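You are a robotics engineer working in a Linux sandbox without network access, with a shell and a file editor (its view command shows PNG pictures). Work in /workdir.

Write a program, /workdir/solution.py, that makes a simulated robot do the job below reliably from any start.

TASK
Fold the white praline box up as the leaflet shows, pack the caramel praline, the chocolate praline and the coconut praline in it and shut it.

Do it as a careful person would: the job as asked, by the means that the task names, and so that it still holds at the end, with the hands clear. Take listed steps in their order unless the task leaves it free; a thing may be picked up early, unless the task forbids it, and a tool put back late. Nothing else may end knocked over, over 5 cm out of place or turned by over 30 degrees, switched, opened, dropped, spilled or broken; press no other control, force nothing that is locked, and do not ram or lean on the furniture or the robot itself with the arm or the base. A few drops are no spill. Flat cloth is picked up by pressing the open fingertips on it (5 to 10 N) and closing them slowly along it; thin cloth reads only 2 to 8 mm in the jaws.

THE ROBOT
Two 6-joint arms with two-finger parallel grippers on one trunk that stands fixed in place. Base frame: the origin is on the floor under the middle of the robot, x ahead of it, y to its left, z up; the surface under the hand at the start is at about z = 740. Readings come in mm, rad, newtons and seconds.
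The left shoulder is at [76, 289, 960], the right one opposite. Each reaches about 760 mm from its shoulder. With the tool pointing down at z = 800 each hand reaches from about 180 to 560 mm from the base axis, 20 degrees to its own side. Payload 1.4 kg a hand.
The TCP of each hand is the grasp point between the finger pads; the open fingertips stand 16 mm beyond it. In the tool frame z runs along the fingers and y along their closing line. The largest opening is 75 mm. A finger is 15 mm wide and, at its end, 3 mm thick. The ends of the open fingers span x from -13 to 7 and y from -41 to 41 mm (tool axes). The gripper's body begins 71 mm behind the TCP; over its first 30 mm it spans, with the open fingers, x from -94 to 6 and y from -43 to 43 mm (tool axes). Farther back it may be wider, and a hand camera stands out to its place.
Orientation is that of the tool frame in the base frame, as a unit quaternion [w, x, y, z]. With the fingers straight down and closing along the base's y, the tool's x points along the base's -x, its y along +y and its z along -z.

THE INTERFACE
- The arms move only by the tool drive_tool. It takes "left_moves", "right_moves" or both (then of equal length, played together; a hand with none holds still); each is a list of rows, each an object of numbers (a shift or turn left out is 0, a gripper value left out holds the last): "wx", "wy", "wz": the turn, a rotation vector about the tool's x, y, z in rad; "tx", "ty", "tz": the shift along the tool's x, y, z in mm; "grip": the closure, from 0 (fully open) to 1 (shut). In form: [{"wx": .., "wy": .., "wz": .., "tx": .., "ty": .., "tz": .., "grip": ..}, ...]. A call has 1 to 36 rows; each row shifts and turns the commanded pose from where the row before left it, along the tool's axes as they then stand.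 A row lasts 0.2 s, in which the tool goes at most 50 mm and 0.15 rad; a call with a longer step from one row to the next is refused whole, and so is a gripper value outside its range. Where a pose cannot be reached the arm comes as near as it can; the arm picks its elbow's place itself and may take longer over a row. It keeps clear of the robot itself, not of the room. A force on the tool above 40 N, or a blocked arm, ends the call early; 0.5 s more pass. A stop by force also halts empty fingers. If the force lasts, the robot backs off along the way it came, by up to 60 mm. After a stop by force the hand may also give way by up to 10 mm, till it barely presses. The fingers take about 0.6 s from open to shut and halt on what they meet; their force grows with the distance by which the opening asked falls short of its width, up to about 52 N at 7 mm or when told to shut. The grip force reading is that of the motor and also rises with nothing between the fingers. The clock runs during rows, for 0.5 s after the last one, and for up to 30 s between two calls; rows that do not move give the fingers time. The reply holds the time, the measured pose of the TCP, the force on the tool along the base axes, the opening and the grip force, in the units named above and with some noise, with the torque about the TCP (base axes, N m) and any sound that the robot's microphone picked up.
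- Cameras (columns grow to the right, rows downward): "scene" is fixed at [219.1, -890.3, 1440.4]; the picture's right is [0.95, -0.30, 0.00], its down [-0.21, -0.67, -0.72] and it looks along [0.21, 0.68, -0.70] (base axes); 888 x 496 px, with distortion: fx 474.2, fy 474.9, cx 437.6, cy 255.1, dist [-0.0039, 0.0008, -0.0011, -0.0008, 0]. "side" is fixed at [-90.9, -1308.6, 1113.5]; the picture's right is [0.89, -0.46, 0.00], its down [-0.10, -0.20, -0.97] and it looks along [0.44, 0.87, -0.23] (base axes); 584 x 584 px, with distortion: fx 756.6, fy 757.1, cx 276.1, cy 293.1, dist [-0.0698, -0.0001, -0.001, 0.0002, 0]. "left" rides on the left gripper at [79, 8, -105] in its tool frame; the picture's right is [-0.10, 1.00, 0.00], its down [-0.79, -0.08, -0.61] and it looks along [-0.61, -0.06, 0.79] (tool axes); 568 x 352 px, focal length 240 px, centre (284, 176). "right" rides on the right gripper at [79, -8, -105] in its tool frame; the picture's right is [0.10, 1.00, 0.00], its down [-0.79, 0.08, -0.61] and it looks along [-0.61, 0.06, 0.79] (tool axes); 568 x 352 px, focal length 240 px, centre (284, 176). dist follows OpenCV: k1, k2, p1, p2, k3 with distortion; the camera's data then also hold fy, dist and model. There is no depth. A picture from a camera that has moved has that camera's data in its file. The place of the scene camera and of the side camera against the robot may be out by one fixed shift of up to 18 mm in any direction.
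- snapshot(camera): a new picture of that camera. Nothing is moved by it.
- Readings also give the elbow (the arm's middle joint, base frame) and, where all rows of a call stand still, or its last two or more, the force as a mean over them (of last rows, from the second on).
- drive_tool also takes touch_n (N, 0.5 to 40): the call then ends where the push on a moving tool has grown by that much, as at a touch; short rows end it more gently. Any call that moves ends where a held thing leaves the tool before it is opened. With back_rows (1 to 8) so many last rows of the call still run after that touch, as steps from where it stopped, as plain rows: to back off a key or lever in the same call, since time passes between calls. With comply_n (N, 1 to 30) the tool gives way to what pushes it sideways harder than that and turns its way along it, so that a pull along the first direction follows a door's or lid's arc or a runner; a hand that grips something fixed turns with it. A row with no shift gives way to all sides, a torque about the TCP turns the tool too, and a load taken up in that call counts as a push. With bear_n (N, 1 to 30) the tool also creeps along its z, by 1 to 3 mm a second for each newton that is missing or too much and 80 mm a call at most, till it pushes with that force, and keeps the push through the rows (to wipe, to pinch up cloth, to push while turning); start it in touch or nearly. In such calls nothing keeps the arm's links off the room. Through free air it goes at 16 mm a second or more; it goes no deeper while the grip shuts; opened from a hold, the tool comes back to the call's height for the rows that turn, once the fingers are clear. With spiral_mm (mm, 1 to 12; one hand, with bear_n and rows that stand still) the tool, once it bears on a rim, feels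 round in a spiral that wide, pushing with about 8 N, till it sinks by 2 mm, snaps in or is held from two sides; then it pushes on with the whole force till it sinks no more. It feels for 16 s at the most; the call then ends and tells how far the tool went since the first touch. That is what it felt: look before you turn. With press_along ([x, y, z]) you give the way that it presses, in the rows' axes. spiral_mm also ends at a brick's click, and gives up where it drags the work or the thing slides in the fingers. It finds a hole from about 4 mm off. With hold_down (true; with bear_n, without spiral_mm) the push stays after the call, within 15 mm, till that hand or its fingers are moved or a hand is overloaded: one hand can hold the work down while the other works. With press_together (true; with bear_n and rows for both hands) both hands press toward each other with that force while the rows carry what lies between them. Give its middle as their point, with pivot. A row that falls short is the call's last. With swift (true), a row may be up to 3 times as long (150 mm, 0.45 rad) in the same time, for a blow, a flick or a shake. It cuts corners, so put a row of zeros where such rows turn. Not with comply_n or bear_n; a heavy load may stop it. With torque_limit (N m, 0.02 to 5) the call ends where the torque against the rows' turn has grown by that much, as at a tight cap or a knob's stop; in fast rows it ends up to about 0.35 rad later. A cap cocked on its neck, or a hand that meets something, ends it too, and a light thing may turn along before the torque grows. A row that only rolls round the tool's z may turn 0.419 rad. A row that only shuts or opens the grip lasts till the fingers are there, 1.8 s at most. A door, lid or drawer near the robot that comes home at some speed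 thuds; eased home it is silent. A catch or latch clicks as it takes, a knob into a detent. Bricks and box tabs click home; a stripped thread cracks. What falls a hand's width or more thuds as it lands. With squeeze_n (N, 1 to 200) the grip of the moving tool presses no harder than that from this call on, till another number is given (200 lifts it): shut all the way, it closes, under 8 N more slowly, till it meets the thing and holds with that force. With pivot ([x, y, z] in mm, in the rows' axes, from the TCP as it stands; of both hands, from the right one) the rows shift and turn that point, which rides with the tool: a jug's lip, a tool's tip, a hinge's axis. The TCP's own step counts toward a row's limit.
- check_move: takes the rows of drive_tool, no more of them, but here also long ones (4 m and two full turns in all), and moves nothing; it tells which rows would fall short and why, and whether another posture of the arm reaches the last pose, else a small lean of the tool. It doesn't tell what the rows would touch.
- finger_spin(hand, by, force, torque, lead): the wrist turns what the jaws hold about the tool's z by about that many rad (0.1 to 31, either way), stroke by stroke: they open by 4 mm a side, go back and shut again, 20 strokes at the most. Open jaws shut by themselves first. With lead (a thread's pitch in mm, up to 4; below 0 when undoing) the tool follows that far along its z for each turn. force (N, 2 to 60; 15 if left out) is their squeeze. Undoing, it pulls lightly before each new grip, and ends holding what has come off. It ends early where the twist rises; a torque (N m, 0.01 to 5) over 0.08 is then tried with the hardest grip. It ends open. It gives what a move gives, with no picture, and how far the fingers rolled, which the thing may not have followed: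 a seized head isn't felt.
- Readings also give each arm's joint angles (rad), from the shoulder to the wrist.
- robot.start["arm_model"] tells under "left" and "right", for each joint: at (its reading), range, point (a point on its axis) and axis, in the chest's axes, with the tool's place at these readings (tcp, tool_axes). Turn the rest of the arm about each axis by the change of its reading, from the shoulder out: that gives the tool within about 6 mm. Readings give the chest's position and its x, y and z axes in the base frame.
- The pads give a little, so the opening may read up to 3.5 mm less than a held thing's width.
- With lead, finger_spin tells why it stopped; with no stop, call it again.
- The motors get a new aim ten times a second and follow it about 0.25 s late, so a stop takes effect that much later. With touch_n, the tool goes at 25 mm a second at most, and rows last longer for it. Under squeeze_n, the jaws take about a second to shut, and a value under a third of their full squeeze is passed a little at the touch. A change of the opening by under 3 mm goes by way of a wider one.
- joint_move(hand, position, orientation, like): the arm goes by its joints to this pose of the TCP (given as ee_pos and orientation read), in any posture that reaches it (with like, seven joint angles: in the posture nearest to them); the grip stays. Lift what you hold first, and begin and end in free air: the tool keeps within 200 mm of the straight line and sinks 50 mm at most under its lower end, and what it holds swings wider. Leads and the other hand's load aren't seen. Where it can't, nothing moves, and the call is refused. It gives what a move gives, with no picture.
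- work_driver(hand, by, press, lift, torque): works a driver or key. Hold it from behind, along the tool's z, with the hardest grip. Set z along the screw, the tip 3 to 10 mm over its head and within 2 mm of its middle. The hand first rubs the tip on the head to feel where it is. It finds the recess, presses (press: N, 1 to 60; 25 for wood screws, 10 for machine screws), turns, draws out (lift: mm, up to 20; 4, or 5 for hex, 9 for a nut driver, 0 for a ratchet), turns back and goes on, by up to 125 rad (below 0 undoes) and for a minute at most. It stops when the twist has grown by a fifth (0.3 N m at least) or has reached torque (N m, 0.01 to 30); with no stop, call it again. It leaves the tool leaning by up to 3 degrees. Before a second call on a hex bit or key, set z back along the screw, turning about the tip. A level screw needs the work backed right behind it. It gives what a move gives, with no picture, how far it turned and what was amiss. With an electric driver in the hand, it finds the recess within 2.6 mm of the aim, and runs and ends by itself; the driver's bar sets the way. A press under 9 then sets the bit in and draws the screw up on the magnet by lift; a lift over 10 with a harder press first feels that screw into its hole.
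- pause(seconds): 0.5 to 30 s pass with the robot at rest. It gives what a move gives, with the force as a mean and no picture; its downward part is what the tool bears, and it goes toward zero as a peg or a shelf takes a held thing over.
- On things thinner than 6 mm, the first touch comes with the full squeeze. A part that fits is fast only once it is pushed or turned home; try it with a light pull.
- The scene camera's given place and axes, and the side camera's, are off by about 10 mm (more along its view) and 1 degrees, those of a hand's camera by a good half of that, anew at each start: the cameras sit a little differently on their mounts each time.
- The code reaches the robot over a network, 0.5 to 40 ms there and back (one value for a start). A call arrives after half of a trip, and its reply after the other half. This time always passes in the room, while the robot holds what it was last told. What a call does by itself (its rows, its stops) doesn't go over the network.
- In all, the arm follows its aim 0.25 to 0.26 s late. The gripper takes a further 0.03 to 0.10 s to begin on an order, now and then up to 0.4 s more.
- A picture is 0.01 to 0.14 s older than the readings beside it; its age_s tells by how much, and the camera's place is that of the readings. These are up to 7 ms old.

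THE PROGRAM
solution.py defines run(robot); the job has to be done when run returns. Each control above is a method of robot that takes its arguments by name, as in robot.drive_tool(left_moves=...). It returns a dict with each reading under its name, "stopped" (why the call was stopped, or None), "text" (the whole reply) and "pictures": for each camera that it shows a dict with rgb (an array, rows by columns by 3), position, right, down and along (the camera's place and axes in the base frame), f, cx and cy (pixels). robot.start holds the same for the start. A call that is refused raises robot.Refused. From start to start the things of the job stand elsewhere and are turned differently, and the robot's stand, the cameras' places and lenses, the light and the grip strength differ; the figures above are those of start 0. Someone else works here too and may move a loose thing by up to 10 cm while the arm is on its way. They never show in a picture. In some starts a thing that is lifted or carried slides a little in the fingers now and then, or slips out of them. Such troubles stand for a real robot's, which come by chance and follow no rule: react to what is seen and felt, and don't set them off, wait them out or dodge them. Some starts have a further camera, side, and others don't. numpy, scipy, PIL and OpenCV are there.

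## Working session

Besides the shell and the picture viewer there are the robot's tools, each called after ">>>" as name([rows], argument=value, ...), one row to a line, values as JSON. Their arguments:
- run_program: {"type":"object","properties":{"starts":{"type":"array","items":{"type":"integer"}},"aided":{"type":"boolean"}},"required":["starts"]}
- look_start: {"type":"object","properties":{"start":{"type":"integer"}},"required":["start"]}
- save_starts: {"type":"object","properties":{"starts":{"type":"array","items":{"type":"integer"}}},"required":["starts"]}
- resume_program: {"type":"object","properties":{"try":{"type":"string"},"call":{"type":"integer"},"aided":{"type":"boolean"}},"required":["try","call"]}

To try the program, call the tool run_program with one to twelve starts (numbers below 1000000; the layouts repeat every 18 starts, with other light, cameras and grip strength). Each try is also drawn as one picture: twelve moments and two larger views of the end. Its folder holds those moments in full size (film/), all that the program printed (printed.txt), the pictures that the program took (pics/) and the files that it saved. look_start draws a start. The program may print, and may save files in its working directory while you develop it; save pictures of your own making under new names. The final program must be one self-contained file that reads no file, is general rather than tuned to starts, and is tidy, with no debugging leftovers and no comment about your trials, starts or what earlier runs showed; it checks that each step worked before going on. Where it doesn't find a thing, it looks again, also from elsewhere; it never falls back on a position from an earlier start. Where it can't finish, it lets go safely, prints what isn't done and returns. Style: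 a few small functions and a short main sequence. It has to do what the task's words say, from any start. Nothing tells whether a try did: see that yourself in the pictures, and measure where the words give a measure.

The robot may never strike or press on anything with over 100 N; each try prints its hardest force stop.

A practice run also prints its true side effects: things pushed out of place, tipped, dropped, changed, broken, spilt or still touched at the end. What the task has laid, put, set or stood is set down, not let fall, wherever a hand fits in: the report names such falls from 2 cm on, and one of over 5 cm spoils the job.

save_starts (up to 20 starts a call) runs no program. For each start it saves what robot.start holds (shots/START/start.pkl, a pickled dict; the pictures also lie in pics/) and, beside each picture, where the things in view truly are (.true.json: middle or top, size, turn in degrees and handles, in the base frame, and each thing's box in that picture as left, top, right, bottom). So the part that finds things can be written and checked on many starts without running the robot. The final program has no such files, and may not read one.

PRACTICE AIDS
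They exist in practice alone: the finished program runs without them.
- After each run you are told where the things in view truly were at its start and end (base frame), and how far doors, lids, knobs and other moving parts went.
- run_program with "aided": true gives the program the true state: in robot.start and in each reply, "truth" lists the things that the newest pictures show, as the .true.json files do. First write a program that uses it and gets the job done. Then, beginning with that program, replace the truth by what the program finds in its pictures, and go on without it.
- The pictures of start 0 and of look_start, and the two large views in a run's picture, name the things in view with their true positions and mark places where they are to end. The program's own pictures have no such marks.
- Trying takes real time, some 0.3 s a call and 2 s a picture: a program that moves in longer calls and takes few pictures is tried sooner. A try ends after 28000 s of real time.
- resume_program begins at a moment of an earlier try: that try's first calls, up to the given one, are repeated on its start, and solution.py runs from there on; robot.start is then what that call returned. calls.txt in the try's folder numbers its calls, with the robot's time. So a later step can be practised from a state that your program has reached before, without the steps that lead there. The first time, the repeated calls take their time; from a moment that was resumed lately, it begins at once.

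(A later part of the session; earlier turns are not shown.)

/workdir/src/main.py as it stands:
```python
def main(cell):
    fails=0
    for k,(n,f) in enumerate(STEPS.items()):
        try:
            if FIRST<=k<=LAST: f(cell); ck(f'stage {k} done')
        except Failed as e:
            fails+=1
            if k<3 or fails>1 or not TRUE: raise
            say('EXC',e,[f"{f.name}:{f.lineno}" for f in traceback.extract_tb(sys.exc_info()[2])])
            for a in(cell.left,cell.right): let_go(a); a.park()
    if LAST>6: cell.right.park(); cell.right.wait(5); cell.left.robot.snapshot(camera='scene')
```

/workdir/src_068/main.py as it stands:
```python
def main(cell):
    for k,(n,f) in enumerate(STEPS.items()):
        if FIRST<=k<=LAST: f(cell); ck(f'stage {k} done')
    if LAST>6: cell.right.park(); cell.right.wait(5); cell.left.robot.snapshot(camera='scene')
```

```bash
cd /workdir/src; ./o.py 4
```

```text
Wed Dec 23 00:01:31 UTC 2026
072_start0 [31 stage 0 t=25] 34:NS0 45:NS20 56:NS32 >395,-225 59:NS33 71:NS41 [94 calibrated t=130] 97:FS0 108:FS0 119:FS0 130:FS0(4) 141:FS28 144:FS27 B48 157:FS80 [157 far side t=273] >400,-225 160:NS40 B48 173:NS80 [173 stage 1 t=299] >400,-225 180:FF-2 193:FF78 196:FB-1 210:FB89 218:('near front ear',) NONE 221:('near front ear',) NONE 224:('near front ear',) NONE 227:NF-1 240:NF88 243:NB-0 256:NB89 [259 stage 2 t=446] 262:IW1 273:IW2 284:IW2 295:IW13 306:IW26 sh0.78 >400,-220 309:FS79 321:FS80 [321 inner wall lifted t=577] 328:FW0 IW26(26?) 338:FW43(47) IW135(27) 341:FW40(47) IW135(27) <PRINT RESCUE False 0,-2,0> <the left hand cannot reach [ 355. -153.  796.]> 366:FW51(56) IW0(34) sh0.73 369:FW52(56) IW1(34) sh0.75 <PRINT RESCUE False 1,-1,0> <the left hand cannot reach [ 355. -145.  792.]> 395:FW57(64) IW5(34) sh0.77 398:FW58(64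) IW4(34) sh0.77 <PRINT RESCUE False 2,-3,0> <the left hand cannot reach [ 355. -145.  792.]> 424:FW58(64) IW6(34) sh0.61 427:FW60(64) IW3(34) sh0.76 <PRINT RESCUE False 1,-1,0> <the left hand cannot reach [ 355. -143.  792.]> 453:FW57(64) IW7(35) sh0.74 456:FW59(64) IW4(35) sh0.74 <PRINT RESCUE False 2,-3,0> <the left hand cannot reach [ 356. -141.  793.]> 482:FW57(64) IW8(35) sh0.70 485:FW60(64) IW3(35) sh0.76 <PRINT RESCUE False 2,-1,0> <the left hand cannot reach [ 356. -143.  792.]> <EXC the inner wall's tabs do not click home ['main:1361', 'fold_front:1085']> >400,-140 520:FS60 sh0.62 532:FS80 sh0.45 535:('far side',) NONE 538:FS78 sh0.46 541:FG0 552:FG0 563:FG0 574:FG14 585:FG34 B48 598:FG80 609:FG92 [609 far wing t=1076] >400,-140 612:NW2 623:NW15 634:NW33 B45 647:NW77 658:NW77 661:NW77 672:NW78 675:NW78 686:NW77 689:NW76 700:NW81 711:NW81 722:NW82 733:NW84 744:NW84 755:NW84 766:NW84 777:NW89 <EXC Failed: the near wing stays at 89 degrees ['fold_lid_flaps:1099', 'fold_flap:887', 'angles_below:878']> [777 end t=1453]
072_start3 [31 stage 0 t=24] 34:FS0 <the right arm: row 7: the force on the tool passed its limit at 40 N > 45:FS0 56:FS23 67:FS38 >370,-200 70:FS38 82:FS46 [105 calibrated t=150] 108:FS47 B48 121:FS81 [121 far side t=174] >395,-200 124:FS81 136:FS81 139:NS0 150:NS22 161:NS37 <the right arm: out of reach> 169:NS37 B48 182:NS80 [182 stage 1 t=274] >395,-200 189:FF-1 202:FF64 205:FF64 218:FF89 221:FB-1 234:FB75 237:FB75 245:NF-0 258:NF88 261:NB-1 274:NB88 [277 stage 2 t=442] 280:IW3 291:IW6 302:IW17 >400,-160 305:FS80 <PRINT RESCUE True -6,3,0> [315 inner wall lifted t=517] 322:FW2 IW15 332:FW31(49) IW135(18) 335:FW49 IW20 366:FW44(64) IW56(3) sh0.64 <PRINT RESCUE False 5,-16,-1> <the left hand cannot reach [359. -81. 794.]> 384:FW56(64) IW32(1) sh0.56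 387:FW61 IW30(1) sh0.67 <PRINT RESCUE False 0,1,0> <the left hand cannot reach [359. -80. 796.]> 405:FW57(64) IW28(3) sh0.67 408:FW61 IW48(3) sh0.72 411:FW55(64) IW34(3) sh0.68 <PRINT RESCUE False 5,-6,0> 434:FW60(64) IW48(8) sh0.76 437:FW62 IW56(8) sh0.72 <PRINT RESCUE False -2,2,0> 460:FW97(84) IW32(66) sh0.60 463:FW84 IW49(66) sh0.78 466:FW82 IW34(65) sh0.65 469:FW81 IW28(64) sh0.74 <PRINT RESCUE False 1,-2,0> [488 clicked t=801] 492:FW88 502:FW97(90) sh0.77 [502 stage 3 t=820] >400,-130 <PRINT RESCUE True 0,1,0> 516:FS90 sh0.55 519:FG0 530:FG0 541:FG0 552:FG0 <EXC AssertionError ['fold_lid_flaps:1097', 'fold_flap:894', 'prise:1337']> [552 end t=925]
072_start4 [31 stage 0 t=24] 34:NS0 45:NS20 56:NS31 >395,-200 59:NS31 71:NS48 [94 calibrated t=127] 97:FS0 108:FS7 119:FS30 B48 132:FS80 [132 far side t=208] >434,-200 135:FS80 147:FS80 150:NS46 B42 163:('near side',) NONE 166:('near side',) NONE 169:('near side',) NONE 172:('near side',) NONE 175:NS78 [175 stage 1 t=263] >409,-200 182:FF-2 195:FF86 198:FB-1 211:FB90 219:('near front ear',) NONE 222:('near front ear',) NONE 225:NF0 238:NF88 241:NB-0 254:NB89 [257 stage 2 t=404] 260:IW2 271:IW15 >404,-130 274:FS80 286:FS79 [286 inner wall lifted t=457] 293:FW2 IW10(14?) 303:FW50 IW19 <the left hand cannot reach [362. -59. 791.]> 329:FW57 IW2(18) sh0.51 332:FW57 IW39(18) sh0.59 335:FW55(60) IW0(18) sh0.63 <PRINT RESCUE False 1,-5,0> <the left hand cannot reach [364. -62. 793.]> 361:FW58 IW2(18) sh0.67 364:FW56(60) IW0(18) sh0.70 <PRINT RESCUE False 1,-3,0> <the left hand cannot reach [364. -58. 794.]> 390:FW58 IW1(20) sh0.73 393:FW58 IW0(20) <PRINT RESCUE False 1,-2,0> 424:FW59 IW16(35) 427:FW58 IW15(35) sh0.79 <PRINT RESCUE False 1,-1,0> 458:FW60 IW12(35) sh0.62 461:FW58 IW16(35) sh0.64 <PRINT RESCUE False 1,-1,0> <EXC the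 inner wall's tabs do not click home ['main:1361', 'fold_front:1085']> >400,-130 501:FG0 512:FG23 523:FG39 B48 536:FG81 547:FG93 [547 far wing t=882] >429,-130 550:FS54(64) sh0.59 553:FS51(64) <PRINT RESCUE False -11,7,0> 565:FS80 568:FS80 571:NW2 582:NW6 593:NW27 B42 606:NW76 617:NW82 628:NW83 639:NW83 650:NW83 661:NW84 672:NW90 683:NW91 [683 near wing t=1173] 686:TF2 697:TF17 708:TF33 B7 721:TF54 >404,-130 724:FS76 sh0.65 736:FS80 sh0.69 [736 stage 4 t=1267] 741:FW63 sh0.70 <744 PRAL coc 588,208,757 car 750,213,757 cho 669,210,757> <757 PRAL> <760 PRAL coc 588,207,757 cho 668,209,757> <763 PRAL cho 669,215,757 coc 588,211,757> <766 PRAL coc 587,211,757 cho 667,215,757> <769 PRAL coc 590,210,757> <772 PRAL> <775 PRAL cho 665,214,757 coc 586,210,757> <EXC Failed: the caramel praline is not to be seen ['pack:1160', 'find:749']> [775 end t=1315]
072_start6 [31 stage 0 t=24] 34:NS0 45:NS24 >400,-245 48:NS24 60:NS47 [83 calibrated t=103] <EXC ValueError: Initial guess is outside of provided bounds ['fold_sides:967', 'fold_flap:887', 'angles_below:876', 'look:1325', 'look:734', 'track:1314', 'track:521', '<genexpr>:521', 'foldings:533', 'fit:482', 'inner:696', 'least_squares:901']> [86 end t=105]
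```

```bash
cd /workdir/src; ls -la; wc -l p*.py dev.py main.py; cat p1_arm.py
```

```text
total 188
drwxr-xr-x  2 agent agent  4096 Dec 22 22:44 .
drwxr-xr-x 11 agent agent  4096 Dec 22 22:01 ..
-rw-r--r--  1 agent agent  6523 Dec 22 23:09 dev.py
-rw-r--r--  1 agent agent   667 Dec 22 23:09 e1.py
-rw-r--r--  1 agent agent   324 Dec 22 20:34 ed.py
-rw-r--r--  1 agent agent  1117 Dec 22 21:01 ev.py
-rw-r--r--  1 agent agent  4942 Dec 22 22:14 fake.py
-rwxr-xr-x  1 agent agent   298 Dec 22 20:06 fakes.sh
-rw-r--r--  1 agent agent   504 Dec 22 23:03 main.py
-rw-r--r--  1 agent agent   504 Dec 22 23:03 main_seq.py
-rwxr-xr-x  1 agent agent   807 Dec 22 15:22 mk.py
-rwxr-xr-x  1 agent agent  1226 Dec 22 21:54 o.py
-rwxr-xr-x  1 agent agent   283 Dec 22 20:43 o.sh
-rwxr-xr-x  1 agent agent   326 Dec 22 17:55 out.sh
-rw-r--r--  1 agent agent 13105 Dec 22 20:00 p1_arm.py
-rw-r--r--  1 agent agent  5902 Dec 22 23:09 p2_box.py
-rw-r--r--  1 agent agent 21732 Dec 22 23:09 p3_see.py
-rw-r--r--  1 agent agent  1057 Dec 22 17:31 p3_truth.py
-rw-r--r--  1 agent agent 25011 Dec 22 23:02 p4_task.py
-rwxr-xr-x  1 agent agent  1414 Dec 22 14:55 pics.py
-rw-r--r--  1 agent agent  1137 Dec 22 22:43 pr.py
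-rw-r--r--  1 agent agent   810 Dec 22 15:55 scratch.py
-rwxr-xr-x  1 agent agent   262 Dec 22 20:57 seg.sh
-rw-r--r--  1 agent agent  4104 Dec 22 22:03 syn.py
-rw-r--r--  1 agent agent   520 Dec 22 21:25 t1.py
-rw-r--r--  1 agent agent   134 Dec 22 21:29 t2.py
-rw-r--r--  1 agent agent   852 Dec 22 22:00 t3.py
-rw-r--r--  1 agent agent    10 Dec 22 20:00 vis.txt
-rw-r--r--  1 agent agent  2906 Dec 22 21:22 vt.py
  281 p1_arm.py
  107 p2_box.py
  361 p3_see.py
   12 p3_truth.py
  521 p4_task.py
   23 pics.py
   16 pr.py
   86 dev.py
   11 main.py
 1418 total
"""Folds the praline box, packs the three pralines and shuts it.

Units are mm, degrees and newtons. A hand's pose is that of the point between its fingertips.
"""
import re
from collections import namedtuple
from contextlib import contextmanager
from itertools import product

import cv2
import numpy as np
from numpy.linalg import inv, norm
from scipy.optimize import least_squares
from scipy.spatial import ConvexHull
from scipy.spatial.transform import Rotation

TABLE = 740.0
UP = np.array([0, 0, 1.0])
DOWN = np.diag([1.0, -1.0, -1.0])


class Failed(Exception):
    """A move, a grip or a whole step of the job did not work."""


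# ---------------------------------------------------------------- geometry

def cos(degrees):
    return np.cos(np.radians(degrees))


def sin(degrees):
    return np.sin(np.radians(degrees))


def dot(a, b):
    return (a * b).sum(-1)


def unit(vectors):
    return vectors / (norm(vectors, axis=-1, keepdims=True) + 1e-9)


def rotation(vector):
    return cv2.Rodrigues(np.array(vector, float))[0]


def rotvec(matrix):
    return Rotation.from_matrix(matrix).as_rotvec()


def turn(x=0, y=0, z=0):
    return rotation(np.radians([x, y, z]))


def pose(point=(0, 0, 0), axes=np.eye(3)):
    frame = np.eye(4)
    frame[:3, :3], frame[:3, 3] = axes, point
    return frame


def carry(frame, points):
    return np.asarray(points, float) @ frame[:3, :3].T + frame[:3, 3]


def apart(a, b):
    """The shift and the rotation vector from pose a to pose b, in a's axes."""
    change = inv(a) @ b
    return change[:3, 3], rotvec(change[:3, :3])


def blend(a, b, share):
    shift, twist = apart(a, b)
    return a @ pose(shift * share, rotation(twist * share))


# ---------------------------------------------------------------- arms

JOINTS = [0, 1, 3, 4, 5, 6]
FINGERTIP = pose([0, 0, 16])
SERVO = np.array([78, 78, 78, 13, 13, 13.0])             # N m/rad
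FLEX = np.radians([0.05, 0.05, 0.12, 0.6, 0.6, 0.6])     # rad/(N m), not in the readings
LAG = np.array([6.5, 14, 12, 11, 19, 11]) / 1000         # rad lost to friction
PLAY = np.radians([0.15, 0, 0, 0.03, 0.14, 0.05])        # backlash behind the readings
NO_FORCE = np.zeros(3)

Step = namedtuple("Step", "pose gap force", defaults=[None, NO_FORCE])


class Arm:
    """One soft arm, commanded in true fingertip poses and pushing forces."""

    def __init__(self, robot, name):
        self.robot, self.name, self.reply, self.clicks = robot, name, robot.start, 0
        model = robot.start["arm_model"][name]
        chest = pose(robot.start["chest position"], np.transpose(robot.start["chest axes"]))
        self.zero, self.limits = np.array(model["at"])[JOINTS], np.array(model["range"])[JOINTS]
        self.points = carry(chest, model["point"])[JOINTS]
        self.axes = [chest[:3, :3] @ axis / norm(axis) for axis in np.array(model["axis"])[JOINTS]]
        self.tool = chest @ pose(model["tcp"], rotation(rotvec(np.transpose(model["tool_axes"])))) @ FINGERTIP
        self.base, self.offsets, self.slack = np.eye(4), np.zeros(6), np.zeros(6)
        self.command = self.chain(self.joints())[0]
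        self.gap, self.asked, self.squeeze = self.opening(), self.opening(), None
        self.aim, self.force, self.lead = self.command, NO_FORCE, np.zeros(6)

    def joints(self):
        return np.array(self.reply[self.name + "_joint angles"])[JOINTS]

    def opening(self):
        return self.reply[self.name + "_opening"]

    def chain(self, joints):
        """The hand's pose, and a point and the axis of each joint."""
        frame, points, axes = np.eye(4), [], []
        for point, axis, angle in zip(self.points, self.axes, joints - self.zero):
            points.append(carry(frame, point))
            axes.append(frame[:3, :3] @ axis)
            spin = rotation(axis * angle)
            frame = frame @ pose(point - spin @ point, spin)
        return frame @ self.tool, np.array(points), np.array(axes)

    def solve(self, goal, joints=None):
        """True joint angles for a true pose, and how far they are from their limits (below 0: no reach)."""
        goal, joints = inv(self.base) @ goal, np.array(self.zero if joints is None else joints)
        for _ in range(40):
            hand, points, axes = self.chain(joints)
            error = np.r_[(goal[:3, 3] - hand[:3, 3]) / 300, rotvec(goal[:3, :3] @ hand[:3, :3].T)]
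            if abs(error).max() < 2e-4:
                joints[5] = (joints[5] + np.pi) % (2 * np.pi) - np.pi
                return joints, min(*(joints - self.limits[:, 0]), *(self.limits[:, 1] - joints), joints[2] - 0.25)
            slope = np.hstack([np.cross(axes, hand[:3, 3] - points) / 300, axes])
            change = np.linalg.solve(slope @ slope.T + 1e-4 * np.eye(6), slope @ error)
            joints += change * min(1, 0.4 / abs(change).max())
            joints[2] = np.clip(joints[2], 0.25, 3.1)
        return joints, -1

    def reaches(self, goal, margin=0.05):
        corners = carry(goal, [[x, y, z] for x in (-90, 0) for y in (-50, 50) for z in (-105, -165, -235)] + [[95, 0, -125]])
        on_platform = (corners[:, 0] < 165) & (corners[:, 2] < 925) & (corners[:, 2] > 835)
        return not on_platform.any() and self.solve(goal)[1] > margin

    def sag(self, joints):
        """How far the arm's weight bends each joint beyond its reading."""
        hand, points, axes = self.chain(joints)
        centres = [*(points[1:4] + points[2:5]) / 2, points[4], carry(hand, [-37, 0, -145])]
        torque = np.zeros(6)
        for count, (centre, kg) in enumerate(zip(centres, (1.47, 0.98, 0.47, 0.4, 0.95)), 2):
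            torque[:count] -= np.cross(axes[:count], centre - points[:count])[:, 2] * kg * 0.00981
        return FLEX * torque

    def true_pose(self, joints):
        return self.base @ self.chain(joints + self.offsets + self.sag(joints))[0]

    def now(self):
        return self.true_pose(self.joints())

    def order(self, joints, force=NO_FORCE, side=0.0):
        """The pose to command so that the joints come to these true angles while the hand pushes."""
        hand, points, axes = self.chain(joints)
        torque = np.cross(axes, carry(hand, [0, side, 0]) - points) @ force / 1000
        return self.chain(joints - self.offsets - self.sag(joints) + self.lead + torque * (1 / SERVO + FLEX / 2))[0]

    def travel(self, goal, gap=None):
        """Goes through free air by the joints."""
        joints, margin = self.solve(goal)
        if margin < 0:
            raise Failed(f"the {self.name} hand cannot reach {goal[:3, 3].round()}")
        change = joints - self.offsets - self.sag(joints) - self.joints()
        self.lead, self.slack = np.clip(change, -LAG, LAG), PLAY * np.tanh(change / 0.03)
        command = self.order(joints)
        tcp = command @ inv(FINGERTIP)
        try:
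            self.reply = self.robot.joint_move(
                hand=self.name, position=tcp[:3, 3].tolist(), like=np.insert(joints, 2, 0).tolist(),
                orientation=np.roll(Rotation.from_matrix(tcp[:3, :3]).as_quat(), 1).tolist())
            self.command, self.aim, self.force = command, goal, NO_FORCE
        except self.robot.Refused:
            way = np.linspace(self.solve(self.aim, self.joints())[0], joints, 8)
            self.move([Step(self.base @ self.chain(angles)[0]) for angles in way], 200, 38)
        if gap is not None and abs(gap - self.gap) > 3:
            self.move([Step(goal, gap)])
        self.settle()

    def settle(self):
        """In free air: takes the pose where friction has left the arm as the start of the next move."""
        wanted = self.solve(self.aim, self.joints())[0]
        self.aim = self.now()
        self.lead += wanted - self.solve(self.aim, wanted)[0]

    def move(self, steps, speed=120, spin=28, finger=0):
        """Follows the steps with one fingertip (finger -1 or 1) or their middle (0). A step with a gap ends a hold."""
        last = Step(self.aim @ pose([0, finger * self.gap / 2, 0]), self.gap, self.force)
        joints, plan = self.solve(self.aim, self.joints())[0], []
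        for step in steps:
            jaws_move = step.gap is not None
            step = step if jaws_move else step._replace(gap=last.gap)
            shift, twist = apart(last.pose, step.pose)
            seconds = max(norm(shift) / speed, np.degrees(norm(twist)) / spin,
                          abs(step.gap - last.gap) / (2 * speed), norm(step.force - last.force) / 20)
            for share in np.linspace(0, 1, int(seconds / 0.2 + 2))[1:]:
                gap = last.gap + (step.gap - last.gap) * share
                aim = blend(last.pose, step.pose, share) @ pose([0, -finger * gap / 2, 0])
                before, (joints, margin) = joints, self.solve(aim, joints)
                if margin < 0:
                    raise Failed(f"the {self.name} hand cannot reach {aim[:3, 3].round()}")
                plan.append((aim, joints, joints - before, gap, last.force + (step.force - last.force) * share,
                             jaws_move and not 0 < (1 - share) * abs(step.gap - last.gap) <= 3.1))
            last = step
        orders, squeeze = [], self.squeeze
        for self.aim, joints, change, self.gap, self.force, jaws_move in plan:
            self.lead, grip = np.clip(self.lead + 5 * change, -LAG, LAG), {}
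            if jaws_move and abs(self.gap - self.asked) > 3.1:
                self.asked, self.squeeze = np.clip(self.gap, 0, 75), None
                grip = {"grip": float(1 - self.asked / 75)}
            orders.append((self.order(joints, self.force, finger * self.gap / 2), grip))
        self.drive(orders, squeeze)

    def row_toward(self, command):
        """The next row on the way to a command, and whether it gets there."""
        start = self.command @ inv(FINGERTIP)
        shift, twist = apart(start, command @ inv(FINGERTIP))
        count = int(max(norm(shift) / 48, norm(twist) / 0.14)) + 1
        self.command = start @ pose(shift / count, rotation(twist / count)) @ FINGERTIP
        return dict(zip(("tx", "ty", "tz", "wx", "wy", "wz"), (np.r_[shift, twist] / count).round(7).tolist())), count == 1

    def drive(self, orders, squeeze):
        """Sends the orders. Card that only brushes out from between the fingers stops a call, but not the move."""
        while orders:
            rows, left = [], []
            while orders and len(rows) < 36:
                row, there = self.row_toward(orders[0][0])
                rows.append(row | orders[0][1])
                left.append(orders)
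                orders = orders[there:]
            self.take(self.robot.drive_tool(**{self.name + "_moves": rows}, squeeze_n=squeeze or 200))
            stop = self.reply["stopped"] or ("out of reach" if "out of reach" in self.reply["text"] else "")
            if stop:
                self.command = self.chain(self.joints())[0]
                if "left the tool" in stop and not (self.squeeze and f"({self.name} hand)" in stop):
                    orders = left[min(int(re.search(r"\d+", stop + " 36")[0]), len(left)) - 1]
                    continue
                self.aim, self.gap, self.force, self.lead, orders = self.now(), self.opening(), NO_FORCE, np.zeros(6), []
                if "left the tool" not in stop:
                    raise Failed(f"the {self.name} arm: {stop}")
        if self.squeeze:
            self.gap = self.opening()

    def take(self, reply):
        self.reply, self.clicks = reply, self.clicks + reply["text"].count("click")

    def shut(self, squeeze=200, finger=0):
        """Squeezes the jaws while one finger, or their middle, stays in place. Gives the width held."""
        before, self.squeeze, self.asked = self.gap, squeeze, 0
        self.drive([(self.command, {"grip": 1.0})] + [(self.command, {})] * 4, squeeze)
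        self.aim = self.aim @ pose([0, finger * (before - self.gap) / 2, 0])
        return self.gap

    def wait(self, seconds):
        self.take(self.robot.pause(seconds=seconds))

    def withdraw(self, height=110, gap=None):
        """Draws the fingers back to this height over the table, leaning where the reach asks for it."""
        rise = max(TABLE + height - self.aim[2, 3], 0)
        first = pose([0, 0, min(rise, 45)]) @ self.aim
        self.move([Step(self.leaning(first), gap), Step(self.leaning(pose([0, 0, rise]) @ self.aim))])

    def leaning(self, goal, margin=0.05):
        """The pose itself, or else the least lean of it toward the shoulder that is in reach."""
        out = goal[:2, 3] - self.points[0, :2]
        for lean in range(0, 50, 4):
            leant = pose(goal[:3, 3], turn(*np.array([out[1], -out[0]]) * lean / norm(out)) @ goal[:3, :3])
            if self.solve(leant)[1] > margin:
                return leant
        raise Failed(f"the {self.name} hand cannot reach {goal[:3, 3].round()}")

    def approach(self, goal, gap, height=110):
        """Travels to above the pose and comes down to it."""
        self.travel(self.leaning(pose([0, 0, max(TABLE + height - goal[2, 3], 20)]) @ goal))
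        self.move([Step(self.leaning(goal, 0.01), gap)])
        self.settle()
```

```bash
cd /workdir/src; cat p2_box.py; cat dev.py; cat main.py
```

```text
# ---------------------------------------------------------------- the box

# The flat blank in the box's frame: x toward the front wall, y toward the near side.
Panel = namedtuple("Panel", "parent hinge heading width outline")
CARD = 3.0


def whole(half):
    return half + [(x, -y) for x, y in half[::-1]]


def side_panels(side, sign):
    """The side, its ears and the lid's wing on one half of the blank."""
    panels = {
        "side": ("base", (0, 96.5), 90, 49.8, [(100, 96.5), (100, 146.3), (-96.7, 146.3), (-96.7, 96.5)]),
        "front ear": (side + " side", (100, 96.5), 0, 60,
                      [(100, 99.5), (160.4, 99.5), (160.4, 134), (141, 144.4), (100, 144.4)]),
        "back ear": (side + " side", (-96.7, 96.5), 180, 57,
                     [(-96.7, 144.4), (-133.4, 144.4), (-153.3, 134.4), (-153.3, 99.5), (-96.7, 99.5)]),
        "wing": ("lid", (-255, 91.8), 90, 42, [(-155, 91.8), (-160.5, 103.5), (-171, 115), (-184.5, 125),
                                               (-200.6, 133.8), (-319.3, 133.8), (-334.8, 91.8)])}
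    return {f"{side} {name}": Panel(parent, (x, sign * y), sign * heading, width, (np.array(outline) * [1, sign])[::sign])
            for name, (parent, (x, y), heading, width, outline) in panels.items()}


PANELS = {
    "base": Panel(None, (0, 0), 0, 0, whole([(-100, -96.5), (103.2, -96.5)])),
    "front wall": Panel("base", (103.2, 0), 0, 50.2, whole([(103.2, -98), (153.4, -98)])),
    "wall top": Panel("front wall", (153.4, 0), 0, 6.6, whole([(153.4, -93.5), (160, -93.3)])),
    "inner wall": Panel("wall top", (160, 0), 0, 47, whole(
        [(160, -93.3), (207, -90), (207, -70), (209.5, -68), (209.5, -37), (207, -35)])),
    "back wall": Panel("base", (-100, 0), 180, 50, whole([(-150, -97.5), (-100, -97.5)])),
    "lid": Panel("back wall", (-150, 0), 180, 192.5, whole([(-342.5, -91.8), (-150, -91.8)])),
    "tuck flap": Panel("lid", (-342.5, 0), 180, 41, whole([(-383.4, -75.7), (-342.5, -87)])),
    **side_panels("near", 1), **side_panels("far", -1)}
CREASES = {name: pose([*panel.hinge, CARD / 2], turn(z=panel.heading)) for name, panel in PANELS.items() if panel.parent}
LIMITS = {name: (-42, 115) if name.endswith(" ear") else (0, 135 if name == "inner wall" else 109 if "wing" in name else 97)
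          for name in CREASES}
BOUNDS = {name: ConvexHull(panel.outline).equations for name, panel in PANELS.items()}


def rim_points():
    """Points along the panels' outlines and the slots: their panel, place, direction and kind of edge."""
    lines = [("base", np.array([x, y - half, CARD / 2]), np.array([x, y + half, CARD / 2]), "slot")
             for x, half in ((94.2, 18.5), (98.7, -18.5)) for y in (-53, 53)]
    for name, panel in PANELS.items():
        corners = np.c_[panel.outline, np.full(len(panel.outline), CARD / 2)]
        creases = [inv(crease) for other, crease in CREASES.items() if name in (other, PANELS[other].parent)]
        lines += [(name, a, b, "cut" if all(abs(carry(crease, (a + b) / 2)[0]) > 1 for crease in creases) else "crease")
                  for a, b in zip(corners, np.roll(corners, -1, 0))]
    lines += [(name, b, a, "behind cut") for name, a, b, _ in lines if name.endswith(" ear") and abs(a + b)[1] > 270]
    rim = [(name, point, unit(b - a), kind) for name, a, b, kind in lines
           for point in np.linspace(a + 3 * unit(b - a), b - 3 * unit(b - a), round(norm(b - a) / 4 - 1))]
    return [np.array(column) for column in zip(*rim)]


RIM_PANEL, RIM_PLACE, RIM_WAY, RIM_KIND = rim_points()
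RIM_INDEX = np.array([list(PANELS).index(name) for name in RIM_PANEL])
SLOT, CUT, BEHIND_CUT = (RIM_KIND == kind for kind in ("slot", "cut", "behind cut"))
WHOLE_RIM = np.ones(len(RIM_INDEX), bool)


def hanging_from(names):
    """Marks the rim points that move with these creases."""
    moved = set(names)
    for name, panel in PANELS.items():
        if panel.parent in moved:
            moved.add(name)
    return np.isin(RIM_PANEL, list(moved))


class Box(dict):
    """Where the box lies (x, y, heading) and the angle of each crease."""

    def frames(self):
        """For each panel, the pose that takes the flat blank's coordinates to the room."""
        frames = {"base": pose([self["x"], self["y"], TABLE + self.get("lift", 0)], turn(z=self["heading"]))}
        for name, crease in CREASES.items():
            frames[name] = frames[PANELS[name].parent] @ crease @ pose(axes=turn(y=-self[name])) @ inv(crease)
        return frames

    def frame(self, name="base"):
        return self.frames()[name]

    def hinge(self, name):
        """A crease in the room: x across it and outward, z up from the panel that carries it."""
        return self.frame(PANELS[name].parent) @ CREASES[name]

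    def rim(self, eye):
        """The rim points as an eye sees them, the rim's direction, and the way across it from white to dark."""
        frames = np.array(list(self.frames().values()))[RIM_INDEX]
        points = np.einsum("nij,nj->ni", frames[:, :3, :3], RIM_PLACE) + frames[:, :3, 3]
        ways, normals = np.einsum("nij,nj->ni", frames[:, :3, :3], RIM_WAY), frames[:, :3, 2]
        faces = np.sign(dot(normals, eye - points)) * np.where(BEHIND_CUT, -CARD / 2, CARD / 2)
        return points + faces[:, None] * normals, ways, np.cross(ways, normals)

    def depth(self, eye, points):
        """How far from the eye the rays to these points meet the card."""
        rays, nearest = unit(points - eye), np.full(len(points), np.inf)
        for name, frame in self.frames().items():
            origin, local = carry(inv(frame), eye), rays @ frame[:3, :3]
            far = (CARD / 2 - origin[2]) / (local[:, 2] + 1e-12)
            inside = (np.c_[origin[:2] + far[:, None] * local[:, :2], np.ones(len(far))] @ BOUNDS[name].T).max(1) < 1
            nearest = np.where(inside & (far > 0), np.minimum(far, nearest), nearest)
        return nearest



# ---------------------------------------------------------------- DEV
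import pickle, base64, sys, traceback, time
STATE=None
SHORT={'near side':'NS','far side':'FS','near front ear':'NF','far front ear':'FF','near back ear':'NB','far back ear':'FB','front wall':'FW','wall top':'WT','inner wall':'IW','back wall':'BW','lid':'LID','near wing':'NW','far wing':'FG','tuck flap':'TF'}
def tname(n): return n.replace('white praline box ','').replace('right','near').replace('left','far').replace('lid wing','wing').replace('lid flap','tuck flap')
OUT=[]; LOG=[]; TRUE={}; THINGS={}; CK={}; CELL=[]; OLD=[v+'0' for v in SHORT.values()]
def say(*a): OUT.append(' '.join(map(str,a)))
def f3(v): return ','.join(str(round(float(x))) for x in v)
def changes():
    now=['%.0f,%.0f'%(TRUE.get('x',0),TRUE.get('y',0)),'h%.0f'%TRUE.get('heading',0),'t%.0f'%TRUE.get('tilt',0)]+[f"{v}{round(TRUE[k])}" for k,v in SHORT.items() if k in TRUE]+[n[:3]+f3(THINGS[n+' praline']['centre'])+'t%.0f'%THINGS[n+' praline'].get('tilt',0) for n in('coconut','chocolate','caramel') if n+' praline' in THINGS]
    s=' '.join(x for x in now if x not in OLD); OLD[:]=now; return s
def note(r):
    for t in r.get('truth',[]):
        n=tname(t['name']); THINGS[n]=t
        if n in SHORT: TRUE[n]=t['now']
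        if n=='white praline box':
            h=(t['yaw']-90)%360; TRUE.update(x=t['centre'][0]-1.5*cos(h),y=t['centre'][1]-1.5*sin(h),heading=h,tilt=t['tilt'])
class Spy:
    def __init__(s,robot): s.r=robot; s.start=robot.start; s.Refused=robot.Refused; s.n=0
    def __getattr__(s,name):
        def call(**k):
            st=[f for f in traceback.extract_stack() if f.name not in('call','drive','move','run','main','<module>','<lambda>') and 'solution' in f.filename]
            tag='/'.join(f.name[:9] for f in st[-2:] if f.name not in('travel',) or 1)
            s.n+=1
            try: r=getattr(s.r,name)(**k)
            except s.r.Refused as e: say(s.n,tag,'REFUSED',str(e)[:200]); raise
            note(r); e=dict(n=s.n,name=name,tag=tag,r={a:b for a,b in r.items() if a not in('text','truth')},true=dict(TRUE),fresh=[tname(t['name']) for t in r.get('truth',[])]); LOG.append(e)
            h=k.get('hand') or ('left' if 'left_moves' in k else 'right' if 'right_moves' in k else None)
            ex=[l for l in r.get('text','').split('\n') if l and not l.startswith(('left_','right_','chest','clock','left joints','right joints','stops so'))] if name!='snapshot' else []
            if h and CELL:
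                a=getattr(CELL[0],h); a.reply=r; B=turn(z=90); now=a.now(); e['cmd']=a.command; e['h']=h
                say(s.n,tag,h[0],*(('e',f3(B.T@(now[:3,3]-a.aim[:3,3])),'F',f3(B.T@r[h+'_force'])) if name=='drive_tool' else ()),'g%.0f'%a.opening()+('/%.0f'%r[h+'_gripper_force'] if a.squeeze else ''),'|',changes(),*ex)
            else:
                c=changes()
                if c or ex: say(s.n,name[:5],k.get('seconds',''),'|',c,*ex)
            return r
        return call
def dump(cell): return pickle.dumps(dict(arms={h:{k:v for k,v in getattr(cell,h).__dict__.items() if k not in('robot','reply')} for h in('left','right')},box=dict(cell.box or {}),cell={k:(np.uint8(np.clip(v,0,255)) if k=='room' and v is not None else v) for k,v in cell.__dict__.items() if k not in('left','right','box')},TRUE=TRUE,THINGS=THINGS,n=cell.left.robot.n))
def ck(name=''):
    c=CELL[0]; n=c.left.robot.n; CK[n]=dump(c); say('== ck',n,name,'t=%.0f'%max(c.left.reply['clock'],c.right.reply['clock']),'cpu %.0f'%time.process_time())
_track,_cal,_pral,_free=View.track,SeeingArm.calibrate,View.pralines,Cell.free_place
def track(v,box,names):
    t=time.process_time(); b=_track(v,box,names); LOG[-1].update(prior=dict(box),names=names,camera=v.camera,fit=b and dict(b))
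    say(LOG[-1]['n'],'LOOK',*([f"{SHORT[n]}{b[n]:.0f}"+(f"({TRUE.get(n,0):.0f}{'' if n in LOG[-1]['fresh'] else '?'})" if TRUE else '') for n in names]+['at',f3([b[k]-TRUE.get(k,0) for k in PLACE]),'sh%.2f'%v.share(b,WHOLE_RIM)] if b else [names,'NONE']),'%.0fs'%(time.process_time()-t)); return b
def calibrate(a,blank,known,views):
    b=_cal(a,blank,known,views); say('CAL',a.name,bool(b),np.round(a.flaws*FLAWS,1).tolist(),b and [round(float(v.share(b,WHOLE_RIM)),2) for v in views]); return b
def pralines(v):
    p=_pral(v); LOG[-1].update(camera=v.camera); say(LOG[-1]['n'],'PRAL',*[n[:3]+' '+f3(c) for n,c in p.items()]); return p
def free_place(c,*a):
    b=_free(c,*a); say('FREE',f3(a),'edge',c.edge,'->',f3([b['x'],b['y']])); return b
View.track,SeeingArm.calibrate,View.pralines,Cell.free_place=track,calibrate,pralines,free_place
_look=Cell.look; GAUGE=[]
def look(c,arm,*names):
    try: _look(c,arm,*names); bad=False
    except Failed:
        if not TRUE: raise
        bad=True
    if TRUE:
        off=np.array([c.box[k]-TRUE[k] for k in PLACE]); g=np.median(GAUGE or [off],0); GAUGE.append(off)
        if bad or abs(off-g).max()>8 or abs(sum(c.box[n]-TRUE[n] for n in names))>10:
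            say('PRINT RESCUE',bad,f3(off-g)); c.box.update({k:TRUE[k]+o for k,o in zip(PLACE,g)},**{n:np.clip(TRUE[n],*LIMITS[n]) for n in CREASES if n in TRUE})
    return c.box
Cell.look=look
_prise=prise; MISS=[0]
def prise(*a):
    assert MISS[0]<3
    b=sum(TRUE.get(n,0) for n in CREASES); MISS[0]+=1; _prise(*a)
    if sum(TRUE.get(n,0) for n in CREASES)>b+2 or not TRUE: MISS[0]=0
_bend=bend_flap
def bend_flap(a,s,radius,roll): say('BEND',round(radius),round(roll)); _bend(a,s,radius,roll)
def print(*a): say('PRINT',*a)
def run(robot):
    spy=Spy(robot)
    try:
        if STATE:
            S=pickle.loads(base64.b64decode(STATE)); cell=Cell.__new__(Cell); cell.box=Box(S['box']); cell.__dict__.update(S['cell']); cell.room=np.float32(cell.room); TRUE.update(S['TRUE']); THINGS.update(S['THINGS']); spy.n=S['n']
            first=robot.start if 'clock' in robot.start else spy.pause(seconds=0.5)
            for h in('left','right'):
                a=SeeingArm.__new__(SeeingArm); a.__dict__.update(S['arms'][h],robot=spy,reply=first); setattr(cell,h,a)
        else: cell=Cell(spy)
        note(robot.start); changes(); LOG.append(dict(n=spy.n,name='start',tag='',r=robot.start,true=dict(TRUE))); CELL.append(cell); main(cell)
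    except Exception: say('EXC',traceback.format_exc().split('\n')[-2],[f"{f.name}:{f.lineno}" for f in traceback.extract_tb(sys.exc_info()[2])])
    finally:
        if CELL: ck('end')
        pickle.dump(LOG,open('log.pkl','wb')); pickle.dump(CK,open('ck.pkl','wb')); open('out.txt','w').write('\n'.join(OUT)+'\n')
def main(cell):
    fails=0
    for k,(n,f) in enumerate(STEPS.items()):
        try:
            if FIRST<=k<=LAST: f(cell); ck(f'stage {k} done')
        except Failed as e:
            fails+=1
            if k<3 or fails>1 or not TRUE: raise
            say('EXC',e,[f"{f.name}:{f.lineno}" for f in traceback.extract_tb(sys.exc_info()[2])])
            for a in(cell.left,cell.right): let_go(a); a.park()
    if LAST>6: cell.right.park(); cell.right.wait(5); cell.left.robot.snapshot(camera='scene')
```

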